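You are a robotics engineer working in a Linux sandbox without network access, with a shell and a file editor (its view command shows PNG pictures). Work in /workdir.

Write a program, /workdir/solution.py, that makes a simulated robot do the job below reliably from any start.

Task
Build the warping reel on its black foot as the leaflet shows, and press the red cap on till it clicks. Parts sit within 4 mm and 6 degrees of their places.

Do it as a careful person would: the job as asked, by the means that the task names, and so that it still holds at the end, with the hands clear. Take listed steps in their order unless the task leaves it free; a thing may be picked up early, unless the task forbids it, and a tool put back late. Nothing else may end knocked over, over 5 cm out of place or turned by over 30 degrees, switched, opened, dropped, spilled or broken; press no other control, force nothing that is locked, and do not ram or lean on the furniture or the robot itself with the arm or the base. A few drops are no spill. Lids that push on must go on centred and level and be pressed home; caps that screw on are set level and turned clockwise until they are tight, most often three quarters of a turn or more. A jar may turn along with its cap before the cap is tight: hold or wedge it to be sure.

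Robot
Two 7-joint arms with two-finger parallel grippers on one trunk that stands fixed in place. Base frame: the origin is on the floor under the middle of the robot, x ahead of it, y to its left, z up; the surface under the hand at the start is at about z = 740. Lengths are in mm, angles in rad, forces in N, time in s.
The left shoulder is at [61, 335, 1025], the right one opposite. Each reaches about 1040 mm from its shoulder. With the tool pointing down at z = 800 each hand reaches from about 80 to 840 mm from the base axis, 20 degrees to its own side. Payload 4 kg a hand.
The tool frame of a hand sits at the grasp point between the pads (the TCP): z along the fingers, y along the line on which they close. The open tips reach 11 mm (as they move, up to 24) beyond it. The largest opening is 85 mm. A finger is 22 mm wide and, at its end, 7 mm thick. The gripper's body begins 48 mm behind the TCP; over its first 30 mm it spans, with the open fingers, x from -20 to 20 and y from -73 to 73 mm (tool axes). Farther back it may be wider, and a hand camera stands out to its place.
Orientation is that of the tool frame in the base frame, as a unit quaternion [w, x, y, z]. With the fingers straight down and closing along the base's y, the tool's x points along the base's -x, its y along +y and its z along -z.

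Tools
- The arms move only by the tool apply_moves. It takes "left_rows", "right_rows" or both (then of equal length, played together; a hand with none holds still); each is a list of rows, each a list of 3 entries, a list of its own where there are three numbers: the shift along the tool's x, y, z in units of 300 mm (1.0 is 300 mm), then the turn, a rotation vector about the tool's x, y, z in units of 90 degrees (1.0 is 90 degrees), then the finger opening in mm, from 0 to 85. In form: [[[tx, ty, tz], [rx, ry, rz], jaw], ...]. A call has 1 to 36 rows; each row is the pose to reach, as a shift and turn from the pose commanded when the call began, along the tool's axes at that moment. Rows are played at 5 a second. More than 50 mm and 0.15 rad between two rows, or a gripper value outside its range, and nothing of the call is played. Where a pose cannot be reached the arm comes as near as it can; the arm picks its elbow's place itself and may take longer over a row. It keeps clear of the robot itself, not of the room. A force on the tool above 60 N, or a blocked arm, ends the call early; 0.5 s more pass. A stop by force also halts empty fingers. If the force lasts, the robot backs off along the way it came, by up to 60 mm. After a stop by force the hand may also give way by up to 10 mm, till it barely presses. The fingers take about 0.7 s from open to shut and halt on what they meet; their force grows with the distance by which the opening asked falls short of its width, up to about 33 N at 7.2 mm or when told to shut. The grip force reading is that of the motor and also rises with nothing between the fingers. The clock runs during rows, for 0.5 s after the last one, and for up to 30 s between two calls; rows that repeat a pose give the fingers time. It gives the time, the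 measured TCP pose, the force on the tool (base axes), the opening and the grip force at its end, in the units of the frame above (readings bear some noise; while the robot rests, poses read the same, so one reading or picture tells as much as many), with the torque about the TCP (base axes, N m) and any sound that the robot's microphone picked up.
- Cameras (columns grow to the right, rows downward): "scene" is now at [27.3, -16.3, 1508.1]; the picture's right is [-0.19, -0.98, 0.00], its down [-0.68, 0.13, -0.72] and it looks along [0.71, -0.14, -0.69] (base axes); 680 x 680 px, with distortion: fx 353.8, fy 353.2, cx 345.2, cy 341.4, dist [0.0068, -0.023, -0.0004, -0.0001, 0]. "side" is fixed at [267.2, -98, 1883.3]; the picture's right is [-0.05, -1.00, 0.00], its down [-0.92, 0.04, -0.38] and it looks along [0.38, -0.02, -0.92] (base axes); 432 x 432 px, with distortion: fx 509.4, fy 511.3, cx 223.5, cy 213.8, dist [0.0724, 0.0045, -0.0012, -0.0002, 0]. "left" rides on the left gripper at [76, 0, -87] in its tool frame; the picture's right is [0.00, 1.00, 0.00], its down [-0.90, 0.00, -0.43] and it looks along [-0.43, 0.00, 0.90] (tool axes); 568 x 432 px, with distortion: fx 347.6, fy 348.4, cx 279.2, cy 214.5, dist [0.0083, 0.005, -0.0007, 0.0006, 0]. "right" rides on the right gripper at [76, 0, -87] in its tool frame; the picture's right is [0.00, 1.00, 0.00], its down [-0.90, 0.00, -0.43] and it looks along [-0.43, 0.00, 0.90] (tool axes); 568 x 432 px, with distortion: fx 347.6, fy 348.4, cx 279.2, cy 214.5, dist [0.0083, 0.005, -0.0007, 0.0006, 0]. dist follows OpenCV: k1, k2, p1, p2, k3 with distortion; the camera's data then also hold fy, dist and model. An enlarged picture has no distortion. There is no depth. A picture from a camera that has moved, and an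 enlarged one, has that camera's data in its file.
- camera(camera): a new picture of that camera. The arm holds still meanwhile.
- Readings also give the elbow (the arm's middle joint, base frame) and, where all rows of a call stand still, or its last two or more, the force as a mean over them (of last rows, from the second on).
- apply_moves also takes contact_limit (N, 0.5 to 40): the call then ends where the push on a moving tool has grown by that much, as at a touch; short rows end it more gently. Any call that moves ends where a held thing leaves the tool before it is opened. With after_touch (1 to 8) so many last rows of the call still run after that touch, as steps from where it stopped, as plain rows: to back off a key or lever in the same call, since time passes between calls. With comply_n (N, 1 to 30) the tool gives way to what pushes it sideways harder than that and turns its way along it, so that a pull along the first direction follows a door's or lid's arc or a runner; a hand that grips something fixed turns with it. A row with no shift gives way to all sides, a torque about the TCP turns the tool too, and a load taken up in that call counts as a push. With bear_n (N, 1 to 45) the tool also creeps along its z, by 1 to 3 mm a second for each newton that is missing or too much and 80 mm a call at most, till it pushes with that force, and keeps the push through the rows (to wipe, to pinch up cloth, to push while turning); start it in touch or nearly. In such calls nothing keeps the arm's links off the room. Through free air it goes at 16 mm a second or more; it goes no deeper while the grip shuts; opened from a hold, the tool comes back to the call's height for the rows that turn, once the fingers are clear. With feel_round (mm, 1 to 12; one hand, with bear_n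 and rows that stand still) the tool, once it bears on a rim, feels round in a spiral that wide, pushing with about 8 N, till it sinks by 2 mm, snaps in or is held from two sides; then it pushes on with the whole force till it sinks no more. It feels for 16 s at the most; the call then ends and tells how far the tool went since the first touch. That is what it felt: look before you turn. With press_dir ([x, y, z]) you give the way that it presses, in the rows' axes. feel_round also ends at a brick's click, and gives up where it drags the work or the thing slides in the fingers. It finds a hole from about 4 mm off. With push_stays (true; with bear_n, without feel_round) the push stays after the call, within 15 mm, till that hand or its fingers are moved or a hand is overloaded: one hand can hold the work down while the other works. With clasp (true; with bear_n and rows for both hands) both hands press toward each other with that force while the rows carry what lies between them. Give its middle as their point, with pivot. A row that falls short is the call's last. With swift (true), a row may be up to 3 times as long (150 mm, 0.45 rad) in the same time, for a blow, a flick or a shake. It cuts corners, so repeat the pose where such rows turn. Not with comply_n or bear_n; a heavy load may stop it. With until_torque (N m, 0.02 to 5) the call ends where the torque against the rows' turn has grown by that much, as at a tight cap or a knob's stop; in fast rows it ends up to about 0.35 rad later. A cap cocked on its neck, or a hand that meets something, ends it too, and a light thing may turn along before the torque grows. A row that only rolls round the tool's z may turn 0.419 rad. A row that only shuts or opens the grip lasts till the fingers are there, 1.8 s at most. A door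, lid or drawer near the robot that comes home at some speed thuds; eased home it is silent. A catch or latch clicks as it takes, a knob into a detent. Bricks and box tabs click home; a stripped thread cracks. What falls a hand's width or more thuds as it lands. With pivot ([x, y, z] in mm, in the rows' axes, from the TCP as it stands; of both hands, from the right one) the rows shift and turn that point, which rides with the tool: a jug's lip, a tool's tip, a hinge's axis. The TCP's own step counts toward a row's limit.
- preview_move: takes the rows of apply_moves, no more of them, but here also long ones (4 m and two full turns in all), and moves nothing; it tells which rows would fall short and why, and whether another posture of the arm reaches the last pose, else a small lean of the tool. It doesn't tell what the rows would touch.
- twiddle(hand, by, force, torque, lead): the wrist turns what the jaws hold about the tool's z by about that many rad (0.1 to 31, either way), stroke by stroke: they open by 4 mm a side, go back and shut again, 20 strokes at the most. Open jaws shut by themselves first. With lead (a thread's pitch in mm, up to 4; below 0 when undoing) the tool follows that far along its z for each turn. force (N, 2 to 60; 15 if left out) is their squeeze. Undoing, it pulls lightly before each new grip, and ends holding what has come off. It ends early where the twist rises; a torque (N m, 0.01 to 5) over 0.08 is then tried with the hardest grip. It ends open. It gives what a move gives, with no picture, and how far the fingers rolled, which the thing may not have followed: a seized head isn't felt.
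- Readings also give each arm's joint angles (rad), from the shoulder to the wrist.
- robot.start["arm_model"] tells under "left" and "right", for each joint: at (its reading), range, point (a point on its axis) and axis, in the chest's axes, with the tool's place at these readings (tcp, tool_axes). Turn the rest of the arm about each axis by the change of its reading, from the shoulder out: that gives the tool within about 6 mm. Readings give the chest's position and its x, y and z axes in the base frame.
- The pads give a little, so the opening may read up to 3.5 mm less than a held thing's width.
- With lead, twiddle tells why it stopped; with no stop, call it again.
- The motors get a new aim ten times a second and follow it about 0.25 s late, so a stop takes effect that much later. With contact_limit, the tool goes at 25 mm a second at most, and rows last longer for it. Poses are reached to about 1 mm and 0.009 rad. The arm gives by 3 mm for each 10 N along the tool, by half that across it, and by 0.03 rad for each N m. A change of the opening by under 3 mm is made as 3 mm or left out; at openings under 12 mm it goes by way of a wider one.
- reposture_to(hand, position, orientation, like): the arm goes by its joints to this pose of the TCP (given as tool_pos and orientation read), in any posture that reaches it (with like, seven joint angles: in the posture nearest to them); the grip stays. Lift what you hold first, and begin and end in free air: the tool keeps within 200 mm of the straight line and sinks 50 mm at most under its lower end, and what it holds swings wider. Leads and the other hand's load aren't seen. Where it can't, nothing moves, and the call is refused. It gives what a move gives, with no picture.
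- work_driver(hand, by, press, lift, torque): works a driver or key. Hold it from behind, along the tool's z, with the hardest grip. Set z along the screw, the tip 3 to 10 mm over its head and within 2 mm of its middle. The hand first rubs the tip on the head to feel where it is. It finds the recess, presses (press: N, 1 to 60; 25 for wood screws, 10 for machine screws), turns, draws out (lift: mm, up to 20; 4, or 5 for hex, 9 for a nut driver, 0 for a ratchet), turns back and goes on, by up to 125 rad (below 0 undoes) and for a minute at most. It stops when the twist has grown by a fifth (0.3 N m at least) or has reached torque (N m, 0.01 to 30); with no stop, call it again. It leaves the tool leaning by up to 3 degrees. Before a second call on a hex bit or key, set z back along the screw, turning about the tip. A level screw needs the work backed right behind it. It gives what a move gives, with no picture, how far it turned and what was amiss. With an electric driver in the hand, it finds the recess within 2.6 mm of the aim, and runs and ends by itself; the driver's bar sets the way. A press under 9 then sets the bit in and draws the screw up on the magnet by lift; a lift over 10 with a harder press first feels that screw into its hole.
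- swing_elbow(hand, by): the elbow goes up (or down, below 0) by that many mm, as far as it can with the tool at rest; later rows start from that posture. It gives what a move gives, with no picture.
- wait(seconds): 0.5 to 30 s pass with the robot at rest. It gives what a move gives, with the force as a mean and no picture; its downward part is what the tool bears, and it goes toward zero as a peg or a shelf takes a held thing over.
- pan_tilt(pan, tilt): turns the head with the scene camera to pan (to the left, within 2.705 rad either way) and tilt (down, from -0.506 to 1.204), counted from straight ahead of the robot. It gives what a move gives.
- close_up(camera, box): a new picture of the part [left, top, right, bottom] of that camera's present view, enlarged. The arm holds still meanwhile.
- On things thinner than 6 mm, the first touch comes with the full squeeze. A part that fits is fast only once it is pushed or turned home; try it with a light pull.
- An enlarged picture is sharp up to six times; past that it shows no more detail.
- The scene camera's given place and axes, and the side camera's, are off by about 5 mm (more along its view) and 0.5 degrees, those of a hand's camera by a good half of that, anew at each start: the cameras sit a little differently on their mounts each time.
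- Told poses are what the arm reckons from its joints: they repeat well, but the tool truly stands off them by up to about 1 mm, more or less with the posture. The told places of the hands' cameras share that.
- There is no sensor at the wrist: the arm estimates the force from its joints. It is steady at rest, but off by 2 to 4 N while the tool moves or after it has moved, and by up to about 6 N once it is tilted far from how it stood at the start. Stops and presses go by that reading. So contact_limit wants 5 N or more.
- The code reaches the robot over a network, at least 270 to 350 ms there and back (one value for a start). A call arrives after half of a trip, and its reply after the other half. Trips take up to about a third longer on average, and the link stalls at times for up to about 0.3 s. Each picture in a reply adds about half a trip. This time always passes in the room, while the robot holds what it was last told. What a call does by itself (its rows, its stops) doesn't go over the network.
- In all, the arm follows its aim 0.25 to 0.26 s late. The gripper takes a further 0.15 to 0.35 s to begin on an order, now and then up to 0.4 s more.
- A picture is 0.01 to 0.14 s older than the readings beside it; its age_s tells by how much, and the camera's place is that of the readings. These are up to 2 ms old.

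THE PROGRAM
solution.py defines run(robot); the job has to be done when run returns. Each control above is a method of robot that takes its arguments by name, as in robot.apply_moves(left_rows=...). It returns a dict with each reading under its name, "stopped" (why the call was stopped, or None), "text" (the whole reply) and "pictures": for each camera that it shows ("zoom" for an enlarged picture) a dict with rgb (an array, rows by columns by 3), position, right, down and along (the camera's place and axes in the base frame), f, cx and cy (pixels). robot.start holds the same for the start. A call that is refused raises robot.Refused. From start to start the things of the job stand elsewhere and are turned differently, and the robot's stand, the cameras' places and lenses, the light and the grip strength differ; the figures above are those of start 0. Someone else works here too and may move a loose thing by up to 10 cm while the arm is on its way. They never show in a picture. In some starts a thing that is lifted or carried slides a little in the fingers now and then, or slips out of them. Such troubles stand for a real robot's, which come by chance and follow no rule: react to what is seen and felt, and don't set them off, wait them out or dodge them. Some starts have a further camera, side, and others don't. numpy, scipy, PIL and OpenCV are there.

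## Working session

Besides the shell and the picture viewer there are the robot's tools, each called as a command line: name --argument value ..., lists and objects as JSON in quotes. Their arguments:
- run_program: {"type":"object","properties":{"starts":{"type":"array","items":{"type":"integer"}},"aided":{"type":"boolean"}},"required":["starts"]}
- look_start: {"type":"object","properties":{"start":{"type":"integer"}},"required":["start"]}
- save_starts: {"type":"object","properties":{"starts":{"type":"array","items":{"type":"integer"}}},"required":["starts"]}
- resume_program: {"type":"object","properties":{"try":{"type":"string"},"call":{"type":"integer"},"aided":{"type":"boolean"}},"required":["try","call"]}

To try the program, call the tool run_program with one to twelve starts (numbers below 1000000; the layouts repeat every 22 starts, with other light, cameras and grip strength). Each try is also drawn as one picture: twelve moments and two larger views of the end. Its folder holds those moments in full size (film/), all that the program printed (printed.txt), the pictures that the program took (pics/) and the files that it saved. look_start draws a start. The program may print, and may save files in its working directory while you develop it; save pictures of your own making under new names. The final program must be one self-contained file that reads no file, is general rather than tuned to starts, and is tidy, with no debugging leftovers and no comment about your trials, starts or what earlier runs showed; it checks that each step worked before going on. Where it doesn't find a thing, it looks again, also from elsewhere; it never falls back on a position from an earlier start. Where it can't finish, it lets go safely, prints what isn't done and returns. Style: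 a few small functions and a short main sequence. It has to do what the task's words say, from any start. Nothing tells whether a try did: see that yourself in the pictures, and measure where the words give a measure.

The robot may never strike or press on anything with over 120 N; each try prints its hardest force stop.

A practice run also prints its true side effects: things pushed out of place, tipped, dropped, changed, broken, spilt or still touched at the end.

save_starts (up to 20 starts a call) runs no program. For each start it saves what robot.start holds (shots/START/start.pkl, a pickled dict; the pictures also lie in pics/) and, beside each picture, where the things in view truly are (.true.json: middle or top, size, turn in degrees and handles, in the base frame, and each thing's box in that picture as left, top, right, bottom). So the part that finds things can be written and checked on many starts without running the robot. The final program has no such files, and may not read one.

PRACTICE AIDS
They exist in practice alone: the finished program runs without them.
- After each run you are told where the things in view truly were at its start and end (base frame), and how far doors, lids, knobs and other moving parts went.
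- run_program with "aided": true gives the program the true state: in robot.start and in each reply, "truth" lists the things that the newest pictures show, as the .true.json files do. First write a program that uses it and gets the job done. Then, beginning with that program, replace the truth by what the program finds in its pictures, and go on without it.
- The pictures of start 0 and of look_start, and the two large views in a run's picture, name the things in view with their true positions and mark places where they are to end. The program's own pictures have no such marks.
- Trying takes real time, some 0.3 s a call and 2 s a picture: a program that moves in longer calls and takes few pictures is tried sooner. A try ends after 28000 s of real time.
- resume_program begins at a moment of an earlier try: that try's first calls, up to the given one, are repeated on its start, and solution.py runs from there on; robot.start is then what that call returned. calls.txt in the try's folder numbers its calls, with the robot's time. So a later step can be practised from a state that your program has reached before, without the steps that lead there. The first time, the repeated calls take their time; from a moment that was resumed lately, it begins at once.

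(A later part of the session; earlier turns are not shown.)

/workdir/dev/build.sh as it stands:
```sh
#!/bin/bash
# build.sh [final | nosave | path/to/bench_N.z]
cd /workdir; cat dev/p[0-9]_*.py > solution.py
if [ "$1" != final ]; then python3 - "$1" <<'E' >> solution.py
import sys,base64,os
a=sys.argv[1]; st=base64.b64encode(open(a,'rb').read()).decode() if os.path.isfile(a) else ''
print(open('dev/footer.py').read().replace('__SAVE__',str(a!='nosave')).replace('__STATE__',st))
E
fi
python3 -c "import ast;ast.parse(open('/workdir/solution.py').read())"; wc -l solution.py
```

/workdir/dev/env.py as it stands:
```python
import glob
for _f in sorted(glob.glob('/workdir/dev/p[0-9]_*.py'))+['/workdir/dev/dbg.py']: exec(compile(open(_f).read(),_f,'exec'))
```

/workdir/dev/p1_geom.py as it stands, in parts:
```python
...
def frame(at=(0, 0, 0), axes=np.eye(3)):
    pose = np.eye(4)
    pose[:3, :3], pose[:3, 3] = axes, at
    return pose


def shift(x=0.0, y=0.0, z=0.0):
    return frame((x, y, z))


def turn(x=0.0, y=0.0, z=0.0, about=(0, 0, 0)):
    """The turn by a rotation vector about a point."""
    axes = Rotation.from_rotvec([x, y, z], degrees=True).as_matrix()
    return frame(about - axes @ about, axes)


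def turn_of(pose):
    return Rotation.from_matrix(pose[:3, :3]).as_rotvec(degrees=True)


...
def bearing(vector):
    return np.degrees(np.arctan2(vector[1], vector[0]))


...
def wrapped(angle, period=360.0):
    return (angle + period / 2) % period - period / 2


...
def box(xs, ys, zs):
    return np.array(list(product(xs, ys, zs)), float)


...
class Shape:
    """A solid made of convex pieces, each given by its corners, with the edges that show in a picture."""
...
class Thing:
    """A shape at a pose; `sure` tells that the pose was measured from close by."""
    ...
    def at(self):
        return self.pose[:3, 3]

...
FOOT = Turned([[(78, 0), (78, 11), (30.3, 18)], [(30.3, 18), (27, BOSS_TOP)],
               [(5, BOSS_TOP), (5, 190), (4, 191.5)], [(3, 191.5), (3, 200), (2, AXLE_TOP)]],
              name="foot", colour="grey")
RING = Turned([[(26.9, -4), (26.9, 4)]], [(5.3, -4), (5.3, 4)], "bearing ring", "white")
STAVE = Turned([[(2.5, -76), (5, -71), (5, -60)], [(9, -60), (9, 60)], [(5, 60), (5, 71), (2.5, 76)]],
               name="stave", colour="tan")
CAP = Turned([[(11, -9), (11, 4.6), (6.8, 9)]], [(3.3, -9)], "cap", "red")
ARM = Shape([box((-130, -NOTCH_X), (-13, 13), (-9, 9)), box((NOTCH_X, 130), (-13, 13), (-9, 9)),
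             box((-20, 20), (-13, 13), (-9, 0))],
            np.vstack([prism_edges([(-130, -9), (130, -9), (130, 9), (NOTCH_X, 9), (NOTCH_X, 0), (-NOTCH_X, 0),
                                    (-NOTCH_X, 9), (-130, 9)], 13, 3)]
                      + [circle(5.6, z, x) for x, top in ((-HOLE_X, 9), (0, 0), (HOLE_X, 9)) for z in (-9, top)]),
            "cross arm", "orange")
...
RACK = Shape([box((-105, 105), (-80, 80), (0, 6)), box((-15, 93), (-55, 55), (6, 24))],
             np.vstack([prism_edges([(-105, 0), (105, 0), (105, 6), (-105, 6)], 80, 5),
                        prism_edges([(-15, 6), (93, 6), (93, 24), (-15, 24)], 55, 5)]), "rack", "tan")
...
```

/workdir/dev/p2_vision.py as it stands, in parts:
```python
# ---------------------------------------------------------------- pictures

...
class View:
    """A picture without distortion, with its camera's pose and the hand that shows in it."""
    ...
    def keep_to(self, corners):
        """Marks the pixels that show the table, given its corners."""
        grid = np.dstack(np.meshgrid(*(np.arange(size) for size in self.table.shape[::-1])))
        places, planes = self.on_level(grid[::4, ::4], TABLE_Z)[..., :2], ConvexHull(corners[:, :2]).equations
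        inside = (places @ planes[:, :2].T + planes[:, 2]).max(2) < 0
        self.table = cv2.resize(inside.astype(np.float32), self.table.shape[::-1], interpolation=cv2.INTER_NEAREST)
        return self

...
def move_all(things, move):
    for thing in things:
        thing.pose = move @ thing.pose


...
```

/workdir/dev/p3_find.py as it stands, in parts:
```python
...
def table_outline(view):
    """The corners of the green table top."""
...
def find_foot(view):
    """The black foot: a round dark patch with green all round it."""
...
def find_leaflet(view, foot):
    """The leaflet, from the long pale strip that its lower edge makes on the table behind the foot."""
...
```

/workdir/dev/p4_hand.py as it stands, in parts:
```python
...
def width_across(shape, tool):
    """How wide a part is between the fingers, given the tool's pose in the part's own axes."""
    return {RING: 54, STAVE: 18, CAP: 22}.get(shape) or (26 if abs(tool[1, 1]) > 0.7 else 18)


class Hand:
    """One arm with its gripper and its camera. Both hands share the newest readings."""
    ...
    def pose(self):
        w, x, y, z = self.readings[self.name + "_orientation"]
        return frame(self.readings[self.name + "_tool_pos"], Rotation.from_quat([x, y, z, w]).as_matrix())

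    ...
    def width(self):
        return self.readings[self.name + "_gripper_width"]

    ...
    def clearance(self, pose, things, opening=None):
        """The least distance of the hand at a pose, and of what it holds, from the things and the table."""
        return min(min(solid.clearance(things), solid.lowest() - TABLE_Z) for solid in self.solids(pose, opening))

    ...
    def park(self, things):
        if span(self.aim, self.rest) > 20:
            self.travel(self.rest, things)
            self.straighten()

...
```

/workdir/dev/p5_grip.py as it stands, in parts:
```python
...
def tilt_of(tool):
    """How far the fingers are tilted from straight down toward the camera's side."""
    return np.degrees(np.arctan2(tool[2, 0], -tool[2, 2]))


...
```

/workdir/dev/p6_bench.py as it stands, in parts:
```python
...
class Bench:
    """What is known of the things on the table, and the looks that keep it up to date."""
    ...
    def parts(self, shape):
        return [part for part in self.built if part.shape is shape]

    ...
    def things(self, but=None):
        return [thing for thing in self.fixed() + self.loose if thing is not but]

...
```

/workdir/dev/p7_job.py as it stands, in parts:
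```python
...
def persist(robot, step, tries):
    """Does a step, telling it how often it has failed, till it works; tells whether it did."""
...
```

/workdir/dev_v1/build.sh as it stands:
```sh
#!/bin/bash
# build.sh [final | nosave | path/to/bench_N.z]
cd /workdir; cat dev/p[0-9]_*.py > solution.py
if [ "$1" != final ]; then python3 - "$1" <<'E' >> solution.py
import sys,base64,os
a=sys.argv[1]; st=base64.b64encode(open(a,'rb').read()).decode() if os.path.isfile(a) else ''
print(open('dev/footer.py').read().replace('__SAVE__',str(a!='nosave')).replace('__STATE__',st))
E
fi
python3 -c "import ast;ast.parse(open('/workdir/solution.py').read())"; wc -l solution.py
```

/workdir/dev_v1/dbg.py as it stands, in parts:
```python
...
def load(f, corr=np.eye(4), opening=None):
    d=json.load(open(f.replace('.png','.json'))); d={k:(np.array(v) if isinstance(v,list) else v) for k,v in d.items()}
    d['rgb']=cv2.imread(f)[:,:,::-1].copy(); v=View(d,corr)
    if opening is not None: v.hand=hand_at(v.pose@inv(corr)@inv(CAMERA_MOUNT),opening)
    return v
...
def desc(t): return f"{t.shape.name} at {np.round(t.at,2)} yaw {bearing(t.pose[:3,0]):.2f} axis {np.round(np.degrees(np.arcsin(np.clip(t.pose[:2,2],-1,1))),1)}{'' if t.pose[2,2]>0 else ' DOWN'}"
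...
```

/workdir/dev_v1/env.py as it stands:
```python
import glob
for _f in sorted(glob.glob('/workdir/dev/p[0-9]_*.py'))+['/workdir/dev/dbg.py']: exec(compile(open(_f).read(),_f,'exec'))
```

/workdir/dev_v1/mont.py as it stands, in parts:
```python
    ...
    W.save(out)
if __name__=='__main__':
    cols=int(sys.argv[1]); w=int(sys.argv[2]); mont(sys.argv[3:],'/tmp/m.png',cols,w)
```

View /tmp/m.png

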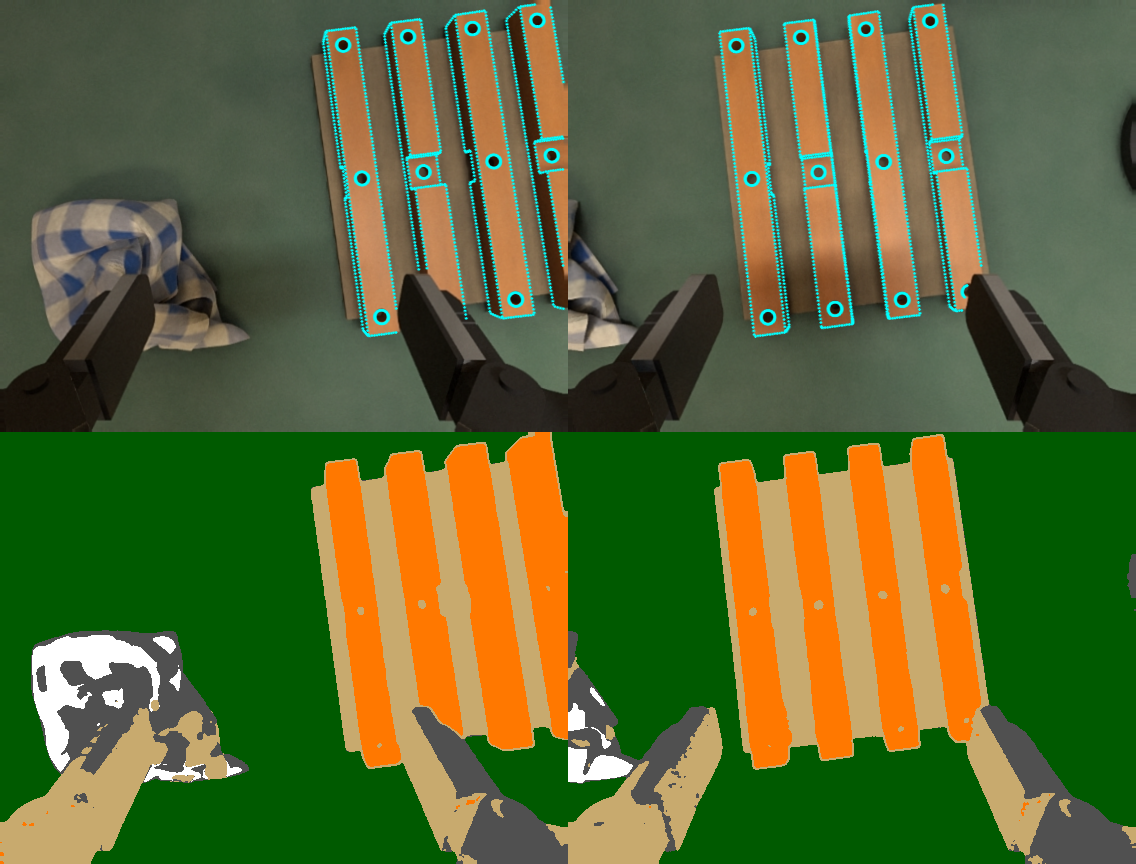

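```bash
cd /workdir; python3 - <<'E'
import json,glob
for f in glob.glob('shots/12/pics/*scene.true.json'):
    for t in json.load(open(f))['things']: print(t)
E
ls /tmp/*.py
```

```text
{'name': 'reel foot', 'centre': [545.0, -25.0, 841.0], 'size': [156.0, 156.0, 202.0], 'yaw': 126.0, 'tilt': 0, 'foot_top_z': [740.0, 942.0], 'box': [308, 354, 368, 433]}
{'name': 'cross arm', 'centre': [608.0, 156.0, 755.0], 'size': [260.0, 26.0, 18.0], 'yaw': 1.0, 'tilt': 0, 'foot_top_z': [746.0, 764.0], 'box': [261, 350, 277, 433]}
{'name': 'cross arm', 'centre': [607.0, 212.0, 755.0], 'size': [260.0, 26.0, 18.0], 'yaw': 1.0, 'tilt': 180, 'foot_top_z': [746.0, 764.0], 'box': [237, 352, 258, 435]}
{'name': 'cross arm', 'centre': [606.0, 268.0, 755.0], 'size': [260.0, 26.0, 18.0], 'yaw': 1.0, 'tilt': 0, 'foot_top_z': [746.0, 764.0], 'box': [213, 353, 238, 437]}
{'name': 'cross arm', 'centre': [604.0, 324.0, 755.0], 'size': [260.0, 26.0, 18.0], 'yaw': 1.0, 'tilt': 180, 'foot_top_z': [746.0, 764.0], 'box': [189, 355, 219, 440]}
{'name': 'reel stave', 'centre': [603.0, -282.0, 824.0], 'size': [18.0, 18.0, 152.0], 'yaw': -88.0, 'tilt': 0, 'foot_top_z': [748.0, 900.0], 'box': [427, 342, 443, 380]}
{'name': 'reel stave', 'centre': [605.0, -342.0, 824.0], 'size': [18.0, 18.0, 152.0], 'yaw': -88.0, 'tilt': 0, 'foot_top_z': [748.0, 900.0], 'box': [449, 340, 466, 378]}
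{'name': 'reel stave', 'centre': [661.0, -279.0, 824.0], 'size': [18.0, 18.0, 152.0], 'yaw': -88.0, 'tilt': 0, 'foot_top_z': [748.0, 900.0], 'box': [422, 326, 436, 364]}
{'name': 'reel stave', 'centre': [663.0, -339.0, 824.0], 'size': [18.0, 18.0, 152.0], 'yaw': -88.0, 'tilt': 0, 'foot_top_z': [748.0, 900.0], 'box': [442, 324, 458, 362]}
{'name': 'white bearing ring', 'centre': [642.0, -400.0, 748.0], 'size': [54.0, 54.0, 8.0], 'yaw': -129.0, 'tilt': 10, 'foot_top_z': [738.0, 759.0], 'box': [458, 360, 477, 376]}
{'name': 'red end cap', 'centre': [635.0, -214.0, 751.0], 'size': [22.0, 22.0, 18.0], 'yaw': 163.0, 'tilt': 85, 'foot_top_z': [736.0, 766.0], 'box': [400, 369, 408, 377]}
{'name': 'stave rack', 'centre': [594.0, -312.0, 752.0], 'size': [160.0, 210.0, 24.0], 'yaw': -88.0, 'tilt': 0, 'foot_top_z': [740.0, 764.0], 'box': [404, 353, 484, 420]}
{'name': 'arm board', 'centre': [606.0, 240.0, 743.0], 'size': [220.0, 240.0, 6.0], 'yaw': -89.0, 'tilt': 0, 'foot_top_z': [740.0, 746.0], 'box': [187, 357, 281, 437]}
{'name': 'warping reel leaflet', 'centre': [855.0, -129.0, 873.0], 'size': [420.0, 193.0, 265.0], 'yaw': -92.0, 'tilt': 0, 'foot_top_z': [740.0, 1005.0], 'box': [291, 242, 439, 348]}
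/tmp/a.py
/tmp/col.py
/tmp/ov.py
/tmp/ov2.py
/tmp/t1.py
/tmp/t10.py
/tmp/t11.py
/tmp/t12.py
/tmp/t13.py
/tmp/t2.py
/tmp/t3.py
/tmp/t5.py
/tmp/t6.py
/tmp/t7.py
```

```bash
cd /workdir; cat > dev/mock.py <<'E'
# kinematic dry run of the planner on saved layouts (no pictures, perception replaced by the truth)
exec(open('/workdir/dev/env.py').read())
import time,sys
class Fake:
    class Refused(Exception): pass
    def __init__(s,start): s.start=start; s.r={k:v for k,v in start.items() if k!='pictures'}; s.t=0; s.rows=0; s.bench=None
    def setpose(s,n,p):
        x,y,z,w=Rotation.from_matrix(p[:3,:3]).as_quat(); s.r[n+'_tool_pos']=list(p[:3,3]); s.r[n+'_orientation']=[w,x,y,z]
    def apply_moves(s,**k):
        for h in s.bench.hands:
            rows=k.get(h.name+'_rows')
            if rows:
                assert len(rows)<=36
                P=[h.aim]+[h.aim@frame(np.array(r[0])*300,turn(*np.array(r[1])*90)[:3,:3]) for r in rows]
                for a,b in zip(P,P[1:]):
                    w=inv(a)@b; assert norm(w[:3,3])<=50 and norm(turn_of(w))<=8.59,(norm(w[:3,3]),norm(turn_of(w)))
                s.setpose(h.name,P[-1]); s.t+=len(rows)/5+0.85
                j=rows[-1][2]; s.r[h.name+'_gripper_width']=j if j>0 else s.w
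        s.r['text']='snap' if 'bear_n' in k else ''; s.r['stopped']=None
        return dict(s.r)
    def reposture_to(s,**k): return dict(s.r)
    def swing_elbow(s,**k): return dict(s.r)
def layout(n):
    T={}
    for f in sorted(glob.glob(f'/workdir/shots/{n}/pics/*.true.json')):
        for t in json.load(open(f))['things']: T[t['name']+str(np.round(t['centre']))]=t
    return list(T.values())
def make(n):
    st=pickle.load(open(f'/workdir/shots/{n}/start.pkl','rb')); r=Fake(st); b=Bench(r); r.bench=b; L=layout(n)
    if not L: return None
    v=View(st['pictures']['scene']); b.overview=v; b.table=table_outline(v); foot=find_foot(v); b.leaflet=find_leaflet(v.keep_to(b.table),foot)
    for t in L:
        c=t['centre']; nm=t['name']
        if nm=='reel foot': b.foot=Thing(FOOT,shift(*c[:2],740))
        if nm=='stave rack': b.rack=Thing(RACK,shift(*c[:2],740)@turn(z=t['yaw']+90))
        sh={'cross arm':ARM,'reel stave':STAVE,'white bearing ring':RING,'red end cap':CAP}.get(nm)
        if sh: b.loose.append(Thing(sh,frame(c)@turn(z=t['yaw'])@turn(x=t['tilt'])))
    if b.foot is None: b.foot=foot
    move_all([b.leaflet],frame(b.foot.at-foot.at))
    for h in b.hands: r.setpose(h.name,h.rest); h.readings.update(r.r); h.aim=h.rest
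    board=[t for t in b.loose if t.shape is ARM]; c=np.mean([t.at for t in board],0)
    b.board=Thing(Shape([box((-120,120),(-110,110),(0,6))]),shift(*c[:2],740))
    return r,b
Hand.view=lambda s,p=None:type('V',(),{'keep_to':lambda s,t:s})()
refit=lambda *a:True
measure_held=lambda *a:None
Bench.follow_reel=lambda *a:None
Bench.survey=lambda b:[h.park(b.things()) for h in b.hands]
Bench.is_bare=lambda b,t:t.clearance(b.things()+[b.board])>=30
def _scan(b,views,shape,sure=False):
    new=[Thing(t.shape,t.pose) for t in b.loose if t.shape is shape]
    for t in new: t.sure=True
    b.loose=[t for t in b.loose if t.shape is not shape]+new
Bench.scan=_scan
def check_seated(b,h,shape,seat): b.built.append(Thing(shape,seat))
_take=take
def _tool(p): return f"{np.round(p[:3,3]).tolist()} head {wrapped(bearing(p[:3,1])+90):.0f} tilt {tilt_of(p):.0f}"
def take(b,h,t,tool):
    b.robot.w=width_across(t.shape,tool); VERB and print('  take',desc(t),h.name,_tool(t.pose@tool)); _take(b,h,t,tool)
_lg=let_go
def let_go(h): VERB and print('     put',desc(h.held),_tool(h.pose)); _lg(h)
VERB=True
if __name__=='__main__':
    VERB='-v' in sys.argv
    for n in [int(a) for a in sys.argv[1:] if a.isdigit()]:
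        m=make(n)
        if not m: continue
        r,b=m; t0=time.process_time(); print('start',n,'foot',b.foot.at[:2],[sum(t.shape is s for t in b.loose) for s in (ARM,STAVE,RING,CAP)],b.rack is not None)
        if not b.rack: continue
        going=True
        while going and len(b.built)<10:
            t1=time.process_time(); going=persist(r,partial(add_part,b),2); VERB and print('     cpu',round(time.process_time()-t1,1))
        for h in b.hands: persist(r,partial(stand_back,b,h),3)
        print('   built',len(b.built),'yaw',b.parts(ARM) and round(bearing(b.parts(ARM)[0].pose[:3,0])),'robot s',round(r.t),'cpu',round(time.process_time()-t0),flush=True)
E
export OMP_NUM_THREADS=1 OPENBLAS_NUM_THREADS=1; time python3 dev/mock.py 0 12 -v
```

```text
start 0 foot [ 694. -137.] [4, 4, 1, 1] False
start 12 foot [545. -25.] [4, 4, 1, 1] True
  take bearing ring at [ 642. -400.  748.] yaw -129.00 axis [-7.8  6.3] right [640.0, -406.0, 766.0] head 96 tilt 48
     put bearing ring at [545.  -25.  769.2] yaw 165.00 axis [-0. -0.] [538.0, -29.0, 786.0] head 30 tilt 55
     cpu 9.7
  take cross arm at [608. 156. 755.] yaw 1.00 axis [0. 0.] left [555.0, 155.0, 773.0] head 1 tilt 35
     put cross arm at [545.  -25.  782.2] yaw -80.00 axis [ 0. -0.] [536.0, 27.0, 800.0] head -80 tilt 35
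     cpu 0.6
  take cross arm at [607. 212. 755.] yaw 1.00 axis [ 0. -0.] DOWN left [554.0, 211.0, 773.0] head 1 tilt 35
     put cross arm at [545.  -25.  782.2] yaw 10.00 axis [ 0. -0.] DOWN [493.0, -34.0, 800.0] head 10 tilt 35
     cpu 0.5
  take stave at [ 603. -282.  824.] yaw -88.00 axis [0. 0.] right [600.0, -282.0, 873.0] head 2 tilt 28
     put stave at [ 565.14 -139.24  851.5 ] yaw -75.00 axis [-0. -0.] [562.0, -140.0, 901.0] head 15 tilt 28
     cpu 0.4
  take stave at [ 661. -279.  824.] yaw -88.00 axis [0. 0.] right [658.0, -279.0, 873.0] head 2 tilt 28
     put stave at [524.86  89.24 851.5 ] yaw -45.00 axis [0. 0.] [523.0, 87.0, 901.0] head 45 tilt 28
     cpu 3.3
  take stave at [ 605. -342.  824.] yaw -88.00 axis [0. 0.] right [602.0, -342.0, 873.0] head 2 tilt 28
     put stave at [659.24  -4.86 851.5 ] yaw -60.00 axis [0. 0.] [657.0, -6.0, 901.0] head 30 tilt 28
     cpu 0.4
  take stave at [ 663. -339.  824.] yaw -88.00 axis [0. 0.] right [660.0, -339.0, 873.0] head 2 tilt 28
     put stave at [430.76 -45.14 851.5 ] yaw -45.00 axis [0. 0.] [429.0, -47.0, 901.0] head 45 tilt 28
     cpu 0.3
  take cross arm at [606. 268. 755.] yaw 1.00 axis [0. 0.] left [553.0, 267.0, 773.0] head 1 tilt 35
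     put cross arm at [545.  -25.  920.2] yaw -80.00 axis [0. 0.] [536.0, 27.0, 938.0] head -80 tilt 35
     cpu 1.4
  take cross arm at [604. 324. 755.] yaw 1.00 axis [ 0. -0.] DOWN left [551.0, 323.0, 773.0] head 1 tilt 35
     put cross arm at [545.  -25.  920.2] yaw 10.00 axis [ 0. -0.] DOWN [493.0, -34.0, 938.0] head 10 tilt 35
     cpu 0.4
  take cap at [ 635. -214.  751.] yaw 163.00 axis [16.9 72.3] right [638.0, -203.0, 768.0] head 73 tilt -30
     put cap at [544.65 -25.2  940.79] yaw 120.00 axis [-0.  0.] [530.0, -33.0, 954.0] head 30 tilt 55
     cpu 2.3
   built 10 yaw -80 robot s 380 cpu 19
real	0m21.889s
user	0m21.617s
sys	0m0.248s
```

```bash
cd /workdir; python3 - <<'E'
s=open('dev/mock.py').read()
s=s.replace("    if b.foot is None: b.foot=foot\n","""    if b.foot is None: b.foot=foot
    sv=[t for t in L if t['name']=='reel stave']
    if b.rack is None and len(sv)==4: b.rack=Thing(RACK,shift(*np.mean([t['centre'] for t in sv],0)[:2],740)@turn(z=wrapped(sv[0]['yaw']+90,90))@shift(-39))
""")
open('dev/mock.py','w').write(s)
E
dev/build.sh; export OMP_NUM_THREADS=1 OPENBLAS_NUM_THREADS=1; (python3 dev/mock.py 0 1 2 3 4 5 7 8 9 11 13 14 16 17 19 -v > /tmp/mock.txt 2>&1 &)
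```

```text
1703 solution.py
```

run_program --starts '[1,12]' --aided true

```text
start 1: the program ran to its end; ended at 744 s after 259 calls; force stops 0; side effects: none; picture: runs/011_start1/film.png
truly, at the start (base frame, mm): reel foot middle [621.0, -50.0, 841.0], turned -62.0 degrees; cross arm middle [605.0, 145.0, 755.0], turned 5.0 degrees; cross arm middle [600.0, 200.0, 755.0], turned 5.0 degrees; cross arm middle [595.0, 256.0, 755.0], turned 5.0 degrees; cross arm middle [590.0, 312.0, 755.0], turned 5.0 degrees; reel stave middle [632.0, -290.0, 824.0], turned -94.0 degrees; reel stave middle [628.0, -350.0, 824.0], turned -94.0 degrees; reel stave middle [690.0, -294.0, 824.0], turned -94.0 degrees; reel stave middle [686.0, -354.0, 824.0], turned -94.0 degrees; white bearing ring middle [514.0, -403.0, 748.0], turned -29.0 degrees; red end cap middle [567.0, -339.0, 755.0], turned 73.0 degrees; arm board middle [597.0, 228.0, 743.0], turned -85.0 degrees; blue towel middle [540.0, 516.0, 766.0], its own corners [[484.0, 430.0, 749.0], [517.0, 485.0, 741.0], [575.0, 600.0, 741.0], [480.0, 480.0, 754.0]], 16% lying open
truly, at the end (base frame, mm): reel foot middle [621.0, -50.0, 841.0], turned -62.0 degrees; cross arm middle [620.0, -49.0, 783.0], turned -67.0 degrees; cross arm middle [621.0, -49.0, 785.0], turned 23.0 degrees; cross arm middle [595.0, 256.0, 755.0], turned 5.0 degrees; cross arm middle [590.0, 312.0, 755.0], turned 5.0 degrees; reel stave middle [666.0, -156.0, 852.0], turned -90.0 degrees; reel stave middle [739.0, -1.0, 844.0], turned -59.0 degrees; reel stave middle [575.0, 57.0, 852.0], turned -61.0 degrees; reel stave middle [724.0, -7.0, 860.0], turned -60.0 degrees; white bearing ring middle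 [621.0, -50.0, 770.0], turned 44.0 degrees; red end cap middle [567.0, -339.0, 755.0], turned 73.0 degrees; blue towel middle [540.0, 516.0, 766.0], its own corners [[484.0, 430.0, 749.0], [517.0, 485.0, 741.0], [575.0, 600.0, 741.0], [480.0, 480.0, 754.0]], 16% lying open; stave rack middle [620.0, -320.0, 752.0], turned -94.0 degrees
ve [707.5, -14.0, 881.7] yaw 30.2 lean [0.2, 0.0] moved [-0.2 -0.1 -0.2] [ 0.1  0.  -0. ] 0.68
[717s #245]    fit follow_reel foot [621.3, -48.2, 740.0] yaw -0.0 lean [-0.0, 0.0] True 0.7
[717s #245]    fit measure_seat x [728.1, -3.1, 783.0] yaw 22.9 lean [0.0, 0.0] False 0.25
[717s #245] TROUBLE the seat of the stave doesn't show
[717s #245] seat False at [705.6, -16.2, 931.5] head 32 tilt 28 [0.304, 0.77, -0.232, 1.225, 0.157, 0.686, 0.028]
the seat of the stave doesn't show
[721s #248] held stave [707.6, -14.0, 881.9] yaw 30.2 lean [0.2, 0.0] moved [0.  0.  0.3] [ 0.  0. -0.] 0.69
[721s #248]    fit follow_reel foot [621.2, -48.4, 740.0] yaw -0.0 lean [-0.0, 0.0] True 0.7
[721s #248]    fit measure_seat x [728.0, -3.2, 783.0] yaw 22.9 lean [0.0, 0.0] False 0.22
[721s #248] TROUBLE the seat of the stave doesn't show
[721s #248] seat False at [705.6, -16.2, 931.4] head 32 tilt 28 [0.304, 0.77, -0.232, 1.225, 0.157, 0.684, 0.026]
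the seat of the stave doesn't show
[721s #248] TROUBLE there is no place to put the stave down
there is no place to put the stave down
[725s #251] held stave [707.5, -13.9, 882.0] yaw 30.2 lean [0.3, 0.0] moved [-0.   0.   0.1] [ 0.  0. -0.] 0.7
[725s #251]    fit follow_reel foot [621.3, -48.3, 740.0] yaw -0.0 lean [-0.0, 0.0] True 0.7
[725s #251]    fit measure_seat x [728.2, -3.1, 783.0] yaw 22.9 lean [0.0, 0.0] False 0.23
[725s #251] TROUBLE the seat of the stave doesn't show
[725s #251] seat False at [705.6, -16.2, 931.4] head 32 tilt 28 [0.304, 0.77, -0.232, 1.225, 0.157, 0.684, 0.026]
the seat of the stave doesn't show
[728s #254] held stave [707.5, -13.9, 881.8] yaw 30.2 lean [0.3, -0.0] moved [-0.  -0.  -0.2] [ 0. -0. -0.] 0.69
[728s #254]    fit follow_reel foot [621.4, -48.3, 740.0] yaw -0.0 lean [-0.0, 0.0] True 0.71
[728s #254]    fit measure_seat x [728.2, -3.1, 783.0] yaw 22.9 lean [0.0, 0.0] False 0.22
[728s #254] TROUBLE the seat of the stave doesn't show
[728s #254] seat False at [705.6, -16.2, 931.4] head 32 tilt 28 [0.304, 0.77, -0.232, 1.225, 0.157, 0.684, 0.026]
the seat of the stave doesn't show
[728s #254] TROUBLE there is no place to put the stave down
there is no place to put the stave down
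[728s #254] TROUBLE there is no place to put the stave down
there is no place to put the stave down
[728s #255]    stopped: stopped in row 7 (right hand): the force on the tool changed by as much as was asked; the commanded pose now l
Not done: stave, stave, cross arm, cross arm, cap
[743s #259] END wall 1130 cpu 176

start 12: the program ran to its end; ended at 169 s after 39 calls; force stops 0; side effects: none; picture: runs/011_start12/film.png
truly, at the start (base frame, mm): reel foot middle [545.0, -25.0, 841.0], turned 126.0 degrees; cross arm middle [608.0, 156.0, 755.0], turned 1.0 degrees; cross arm middle [607.0, 212.0, 755.0], turned 1.0 degrees; cross arm middle [606.0, 268.0, 755.0], turned 1.0 degrees; cross arm middle [604.0, 324.0, 755.0], turned 1.0 degrees; reel stave middle [603.0, -282.0, 824.0], turned -88.0 degrees; reel stave middle [605.0, -342.0, 824.0], turned -88.0 degrees; reel stave middle [661.0, -279.0, 824.0], turned -88.0 degrees; reel stave middle [663.0, -339.0, 824.0], turned -88.0 degrees; white bearing ring middle [642.0, -400.0, 748.0], turned -129.0 degrees; red end cap middle [635.0, -214.0, 751.0], turned 163.0 degrees; stave rack middle [594.0, -312.0, 752.0], turned -88.0 degrees; arm board middle [606.0, 240.0, 743.0], turned -89.0 degrees; warping reel leaflet middle [855.0, -129.0, 873.0], turned -92.0 degrees
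truly, at the end (base frame, mm): reel foot middle [545.0, -25.0, 841.0], turned 126.0 degrees; cross arm middle [608.0, 156.0, 755.0], turned 1.0 degrees; cross arm middle [607.0, 212.0, 755.0], turned 1.0 degrees; cross arm middle [606.0, 268.0, 755.0], turned 1.0 degrees; cross arm middle [604.0, 324.0, 755.0], turned 1.0 degrees; reel stave middle [603.0, -282.0, 824.0], turned -88.0 degrees; reel stave middle [605.0, -342.0, 824.0], turned -88.0 degrees; reel stave middle [661.0, -279.0, 824.0], turned -88.0 degrees; reel stave middle [663.0, -339.0, 824.0], turned -88.0 degrees; white bearing ring middle [642.0, -400.0, 748.0], turned -129.0 degrees; red end cap middle [635.0, -214.0, 751.0], turned 163.0 degrees; blue towel middle [540.0, 516.0, 766.0], its own corners [[484.0, 430.0, 749.0], [517.0, 485.0, 741.0], [575.0, 600.0, 741.0], [480.0, 480.0, 754.0]], 16% lying open; stave rack middle [594.0, -312.0, 752.0], turned -88.0 degrees
.2, -0.1] False 0.63
[64s #16]       rack [597.2, -308.8, 740.0] yaw 3.0 lean [0.0, -0.0] False 0.83
[78s #18]    fit calibrate foot [543.6, -28.8, 737.5] yaw -0.0 lean [0.0, 0.0] True 0.76
[87s #20]    fit calibrate foot [549.0, -27.6, 738.3] yaw 0.0 lean [-0.0, 0.0] True 0.73
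[92s #22]    fit calibrate foot [542.7, -28.8, 737.1] yaw -0.0 lean [0.0, 0.0] True 0.77
[97s #23] TROUBLE the left hand was held up on its way
[97s #23] calib left [0. 0. 0.] [0. 0. 0.] foot [542.5, -29.1, 740.0] yaw 0.0 lean [0.0, 0.0]
[98s #24] SAVED 0 built
the left hand was held up on its way
[115s #28] fixtures foot [545.3, -22.8, 740.0] yaw 0.0 lean [0.0, -0.0] x [762.9, -122.0, 740.0] yaw -1.1 lean [-0.0, -0.0]
[115s #29]    fit follow_reel foot [545.5, -22.3, 740.0] yaw 0.0 lean [0.0, 0.0] True 0.7
[115s #29] scan 1 cross arm 
[115s #29]       cross arm [605.9, 159.2, 755.0] yaw 1.9 lean [0.0, 0.0] False 0.81
[115s #29]       cross arm [603.9, 215.2, 755.0] yaw 1.9 lean [-0.0, -0.0] DOWN False 0.88
[115s #29]       cross arm [602.0, 271.1, 755.0] yaw 1.9 lean [0.0, 0.0] False 0.82
[115s #29]       cross arm [600.1, 327.0, 755.0] yaw 1.8 lean [-0.0, 0.0] DOWN False 0.86
[115s #29]    CPU scan 4.9
[115s #29]    CPU find_rack 1.7
[115s #29] scan 1 bearing ring 
[115s #29]       bearing ring [643.3, -394.8, 751.0] yaw 0.0 lean [0.0, -0.0] False 0.81
[115s #29] scan 1 cap 
[115s #29]       cap [634.5, -211.6, 751.0] yaw 0.0 lean [0.0, 0.0] False 0.69
[115s #29] scan 1 stave 
[115s #29]       stave [609.1, -338.1, 824.3] yaw 3.0 lean [0.2, 0.0] False 0.67
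[115s #29]       stave [606.0, -278.1, 824.3] yaw 3.0 lean [0.4, -0.1] False 0.69
[115s #29]       stave [667.1, -335.0, 824.3] yaw 3.0 lean [0.4, -0.0] False 0.7
[115s #29]       stave [663.6, -275.1, 824.1] yaw 3.0 lean [-0.2, -0.1] False 0.64
[115s #29]       rack [597.2, -308.8, 740.0] yaw 3.0 lean [0.0, -0.0] False 0.83
[130s #31]    fit calibrate foot [543.7, -29.1, 737.1] yaw -0.0 lean [0.0, 0.0] True 0.74
[138s #33]    fit calibrate foot [550.4, -26.7, 734.8] yaw -0.0 lean [-0.0, 0.0] True 0.71
[144s #35]    fit calibrate foot [542.6, -28.6, 737.0] yaw -0.0 lean [0.0, 0.0] True 0.78
[148s #36] TROUBLE the left hand was held up on its way
[148s #36] calib left [0. 0. 0.] [0. 0. 0.] foot [542.4, -28.9, 740.0] yaw 0.0 lean [0.0, 0.0]
[149s #37] SAVED 0 built
the left hand was held up on its way
Not done: bearing ring, cross arm, cross arm, stave, stave, stave, stave, cross arm, cross arm, cap
[169s #39] END wall 199 cpu 25
```

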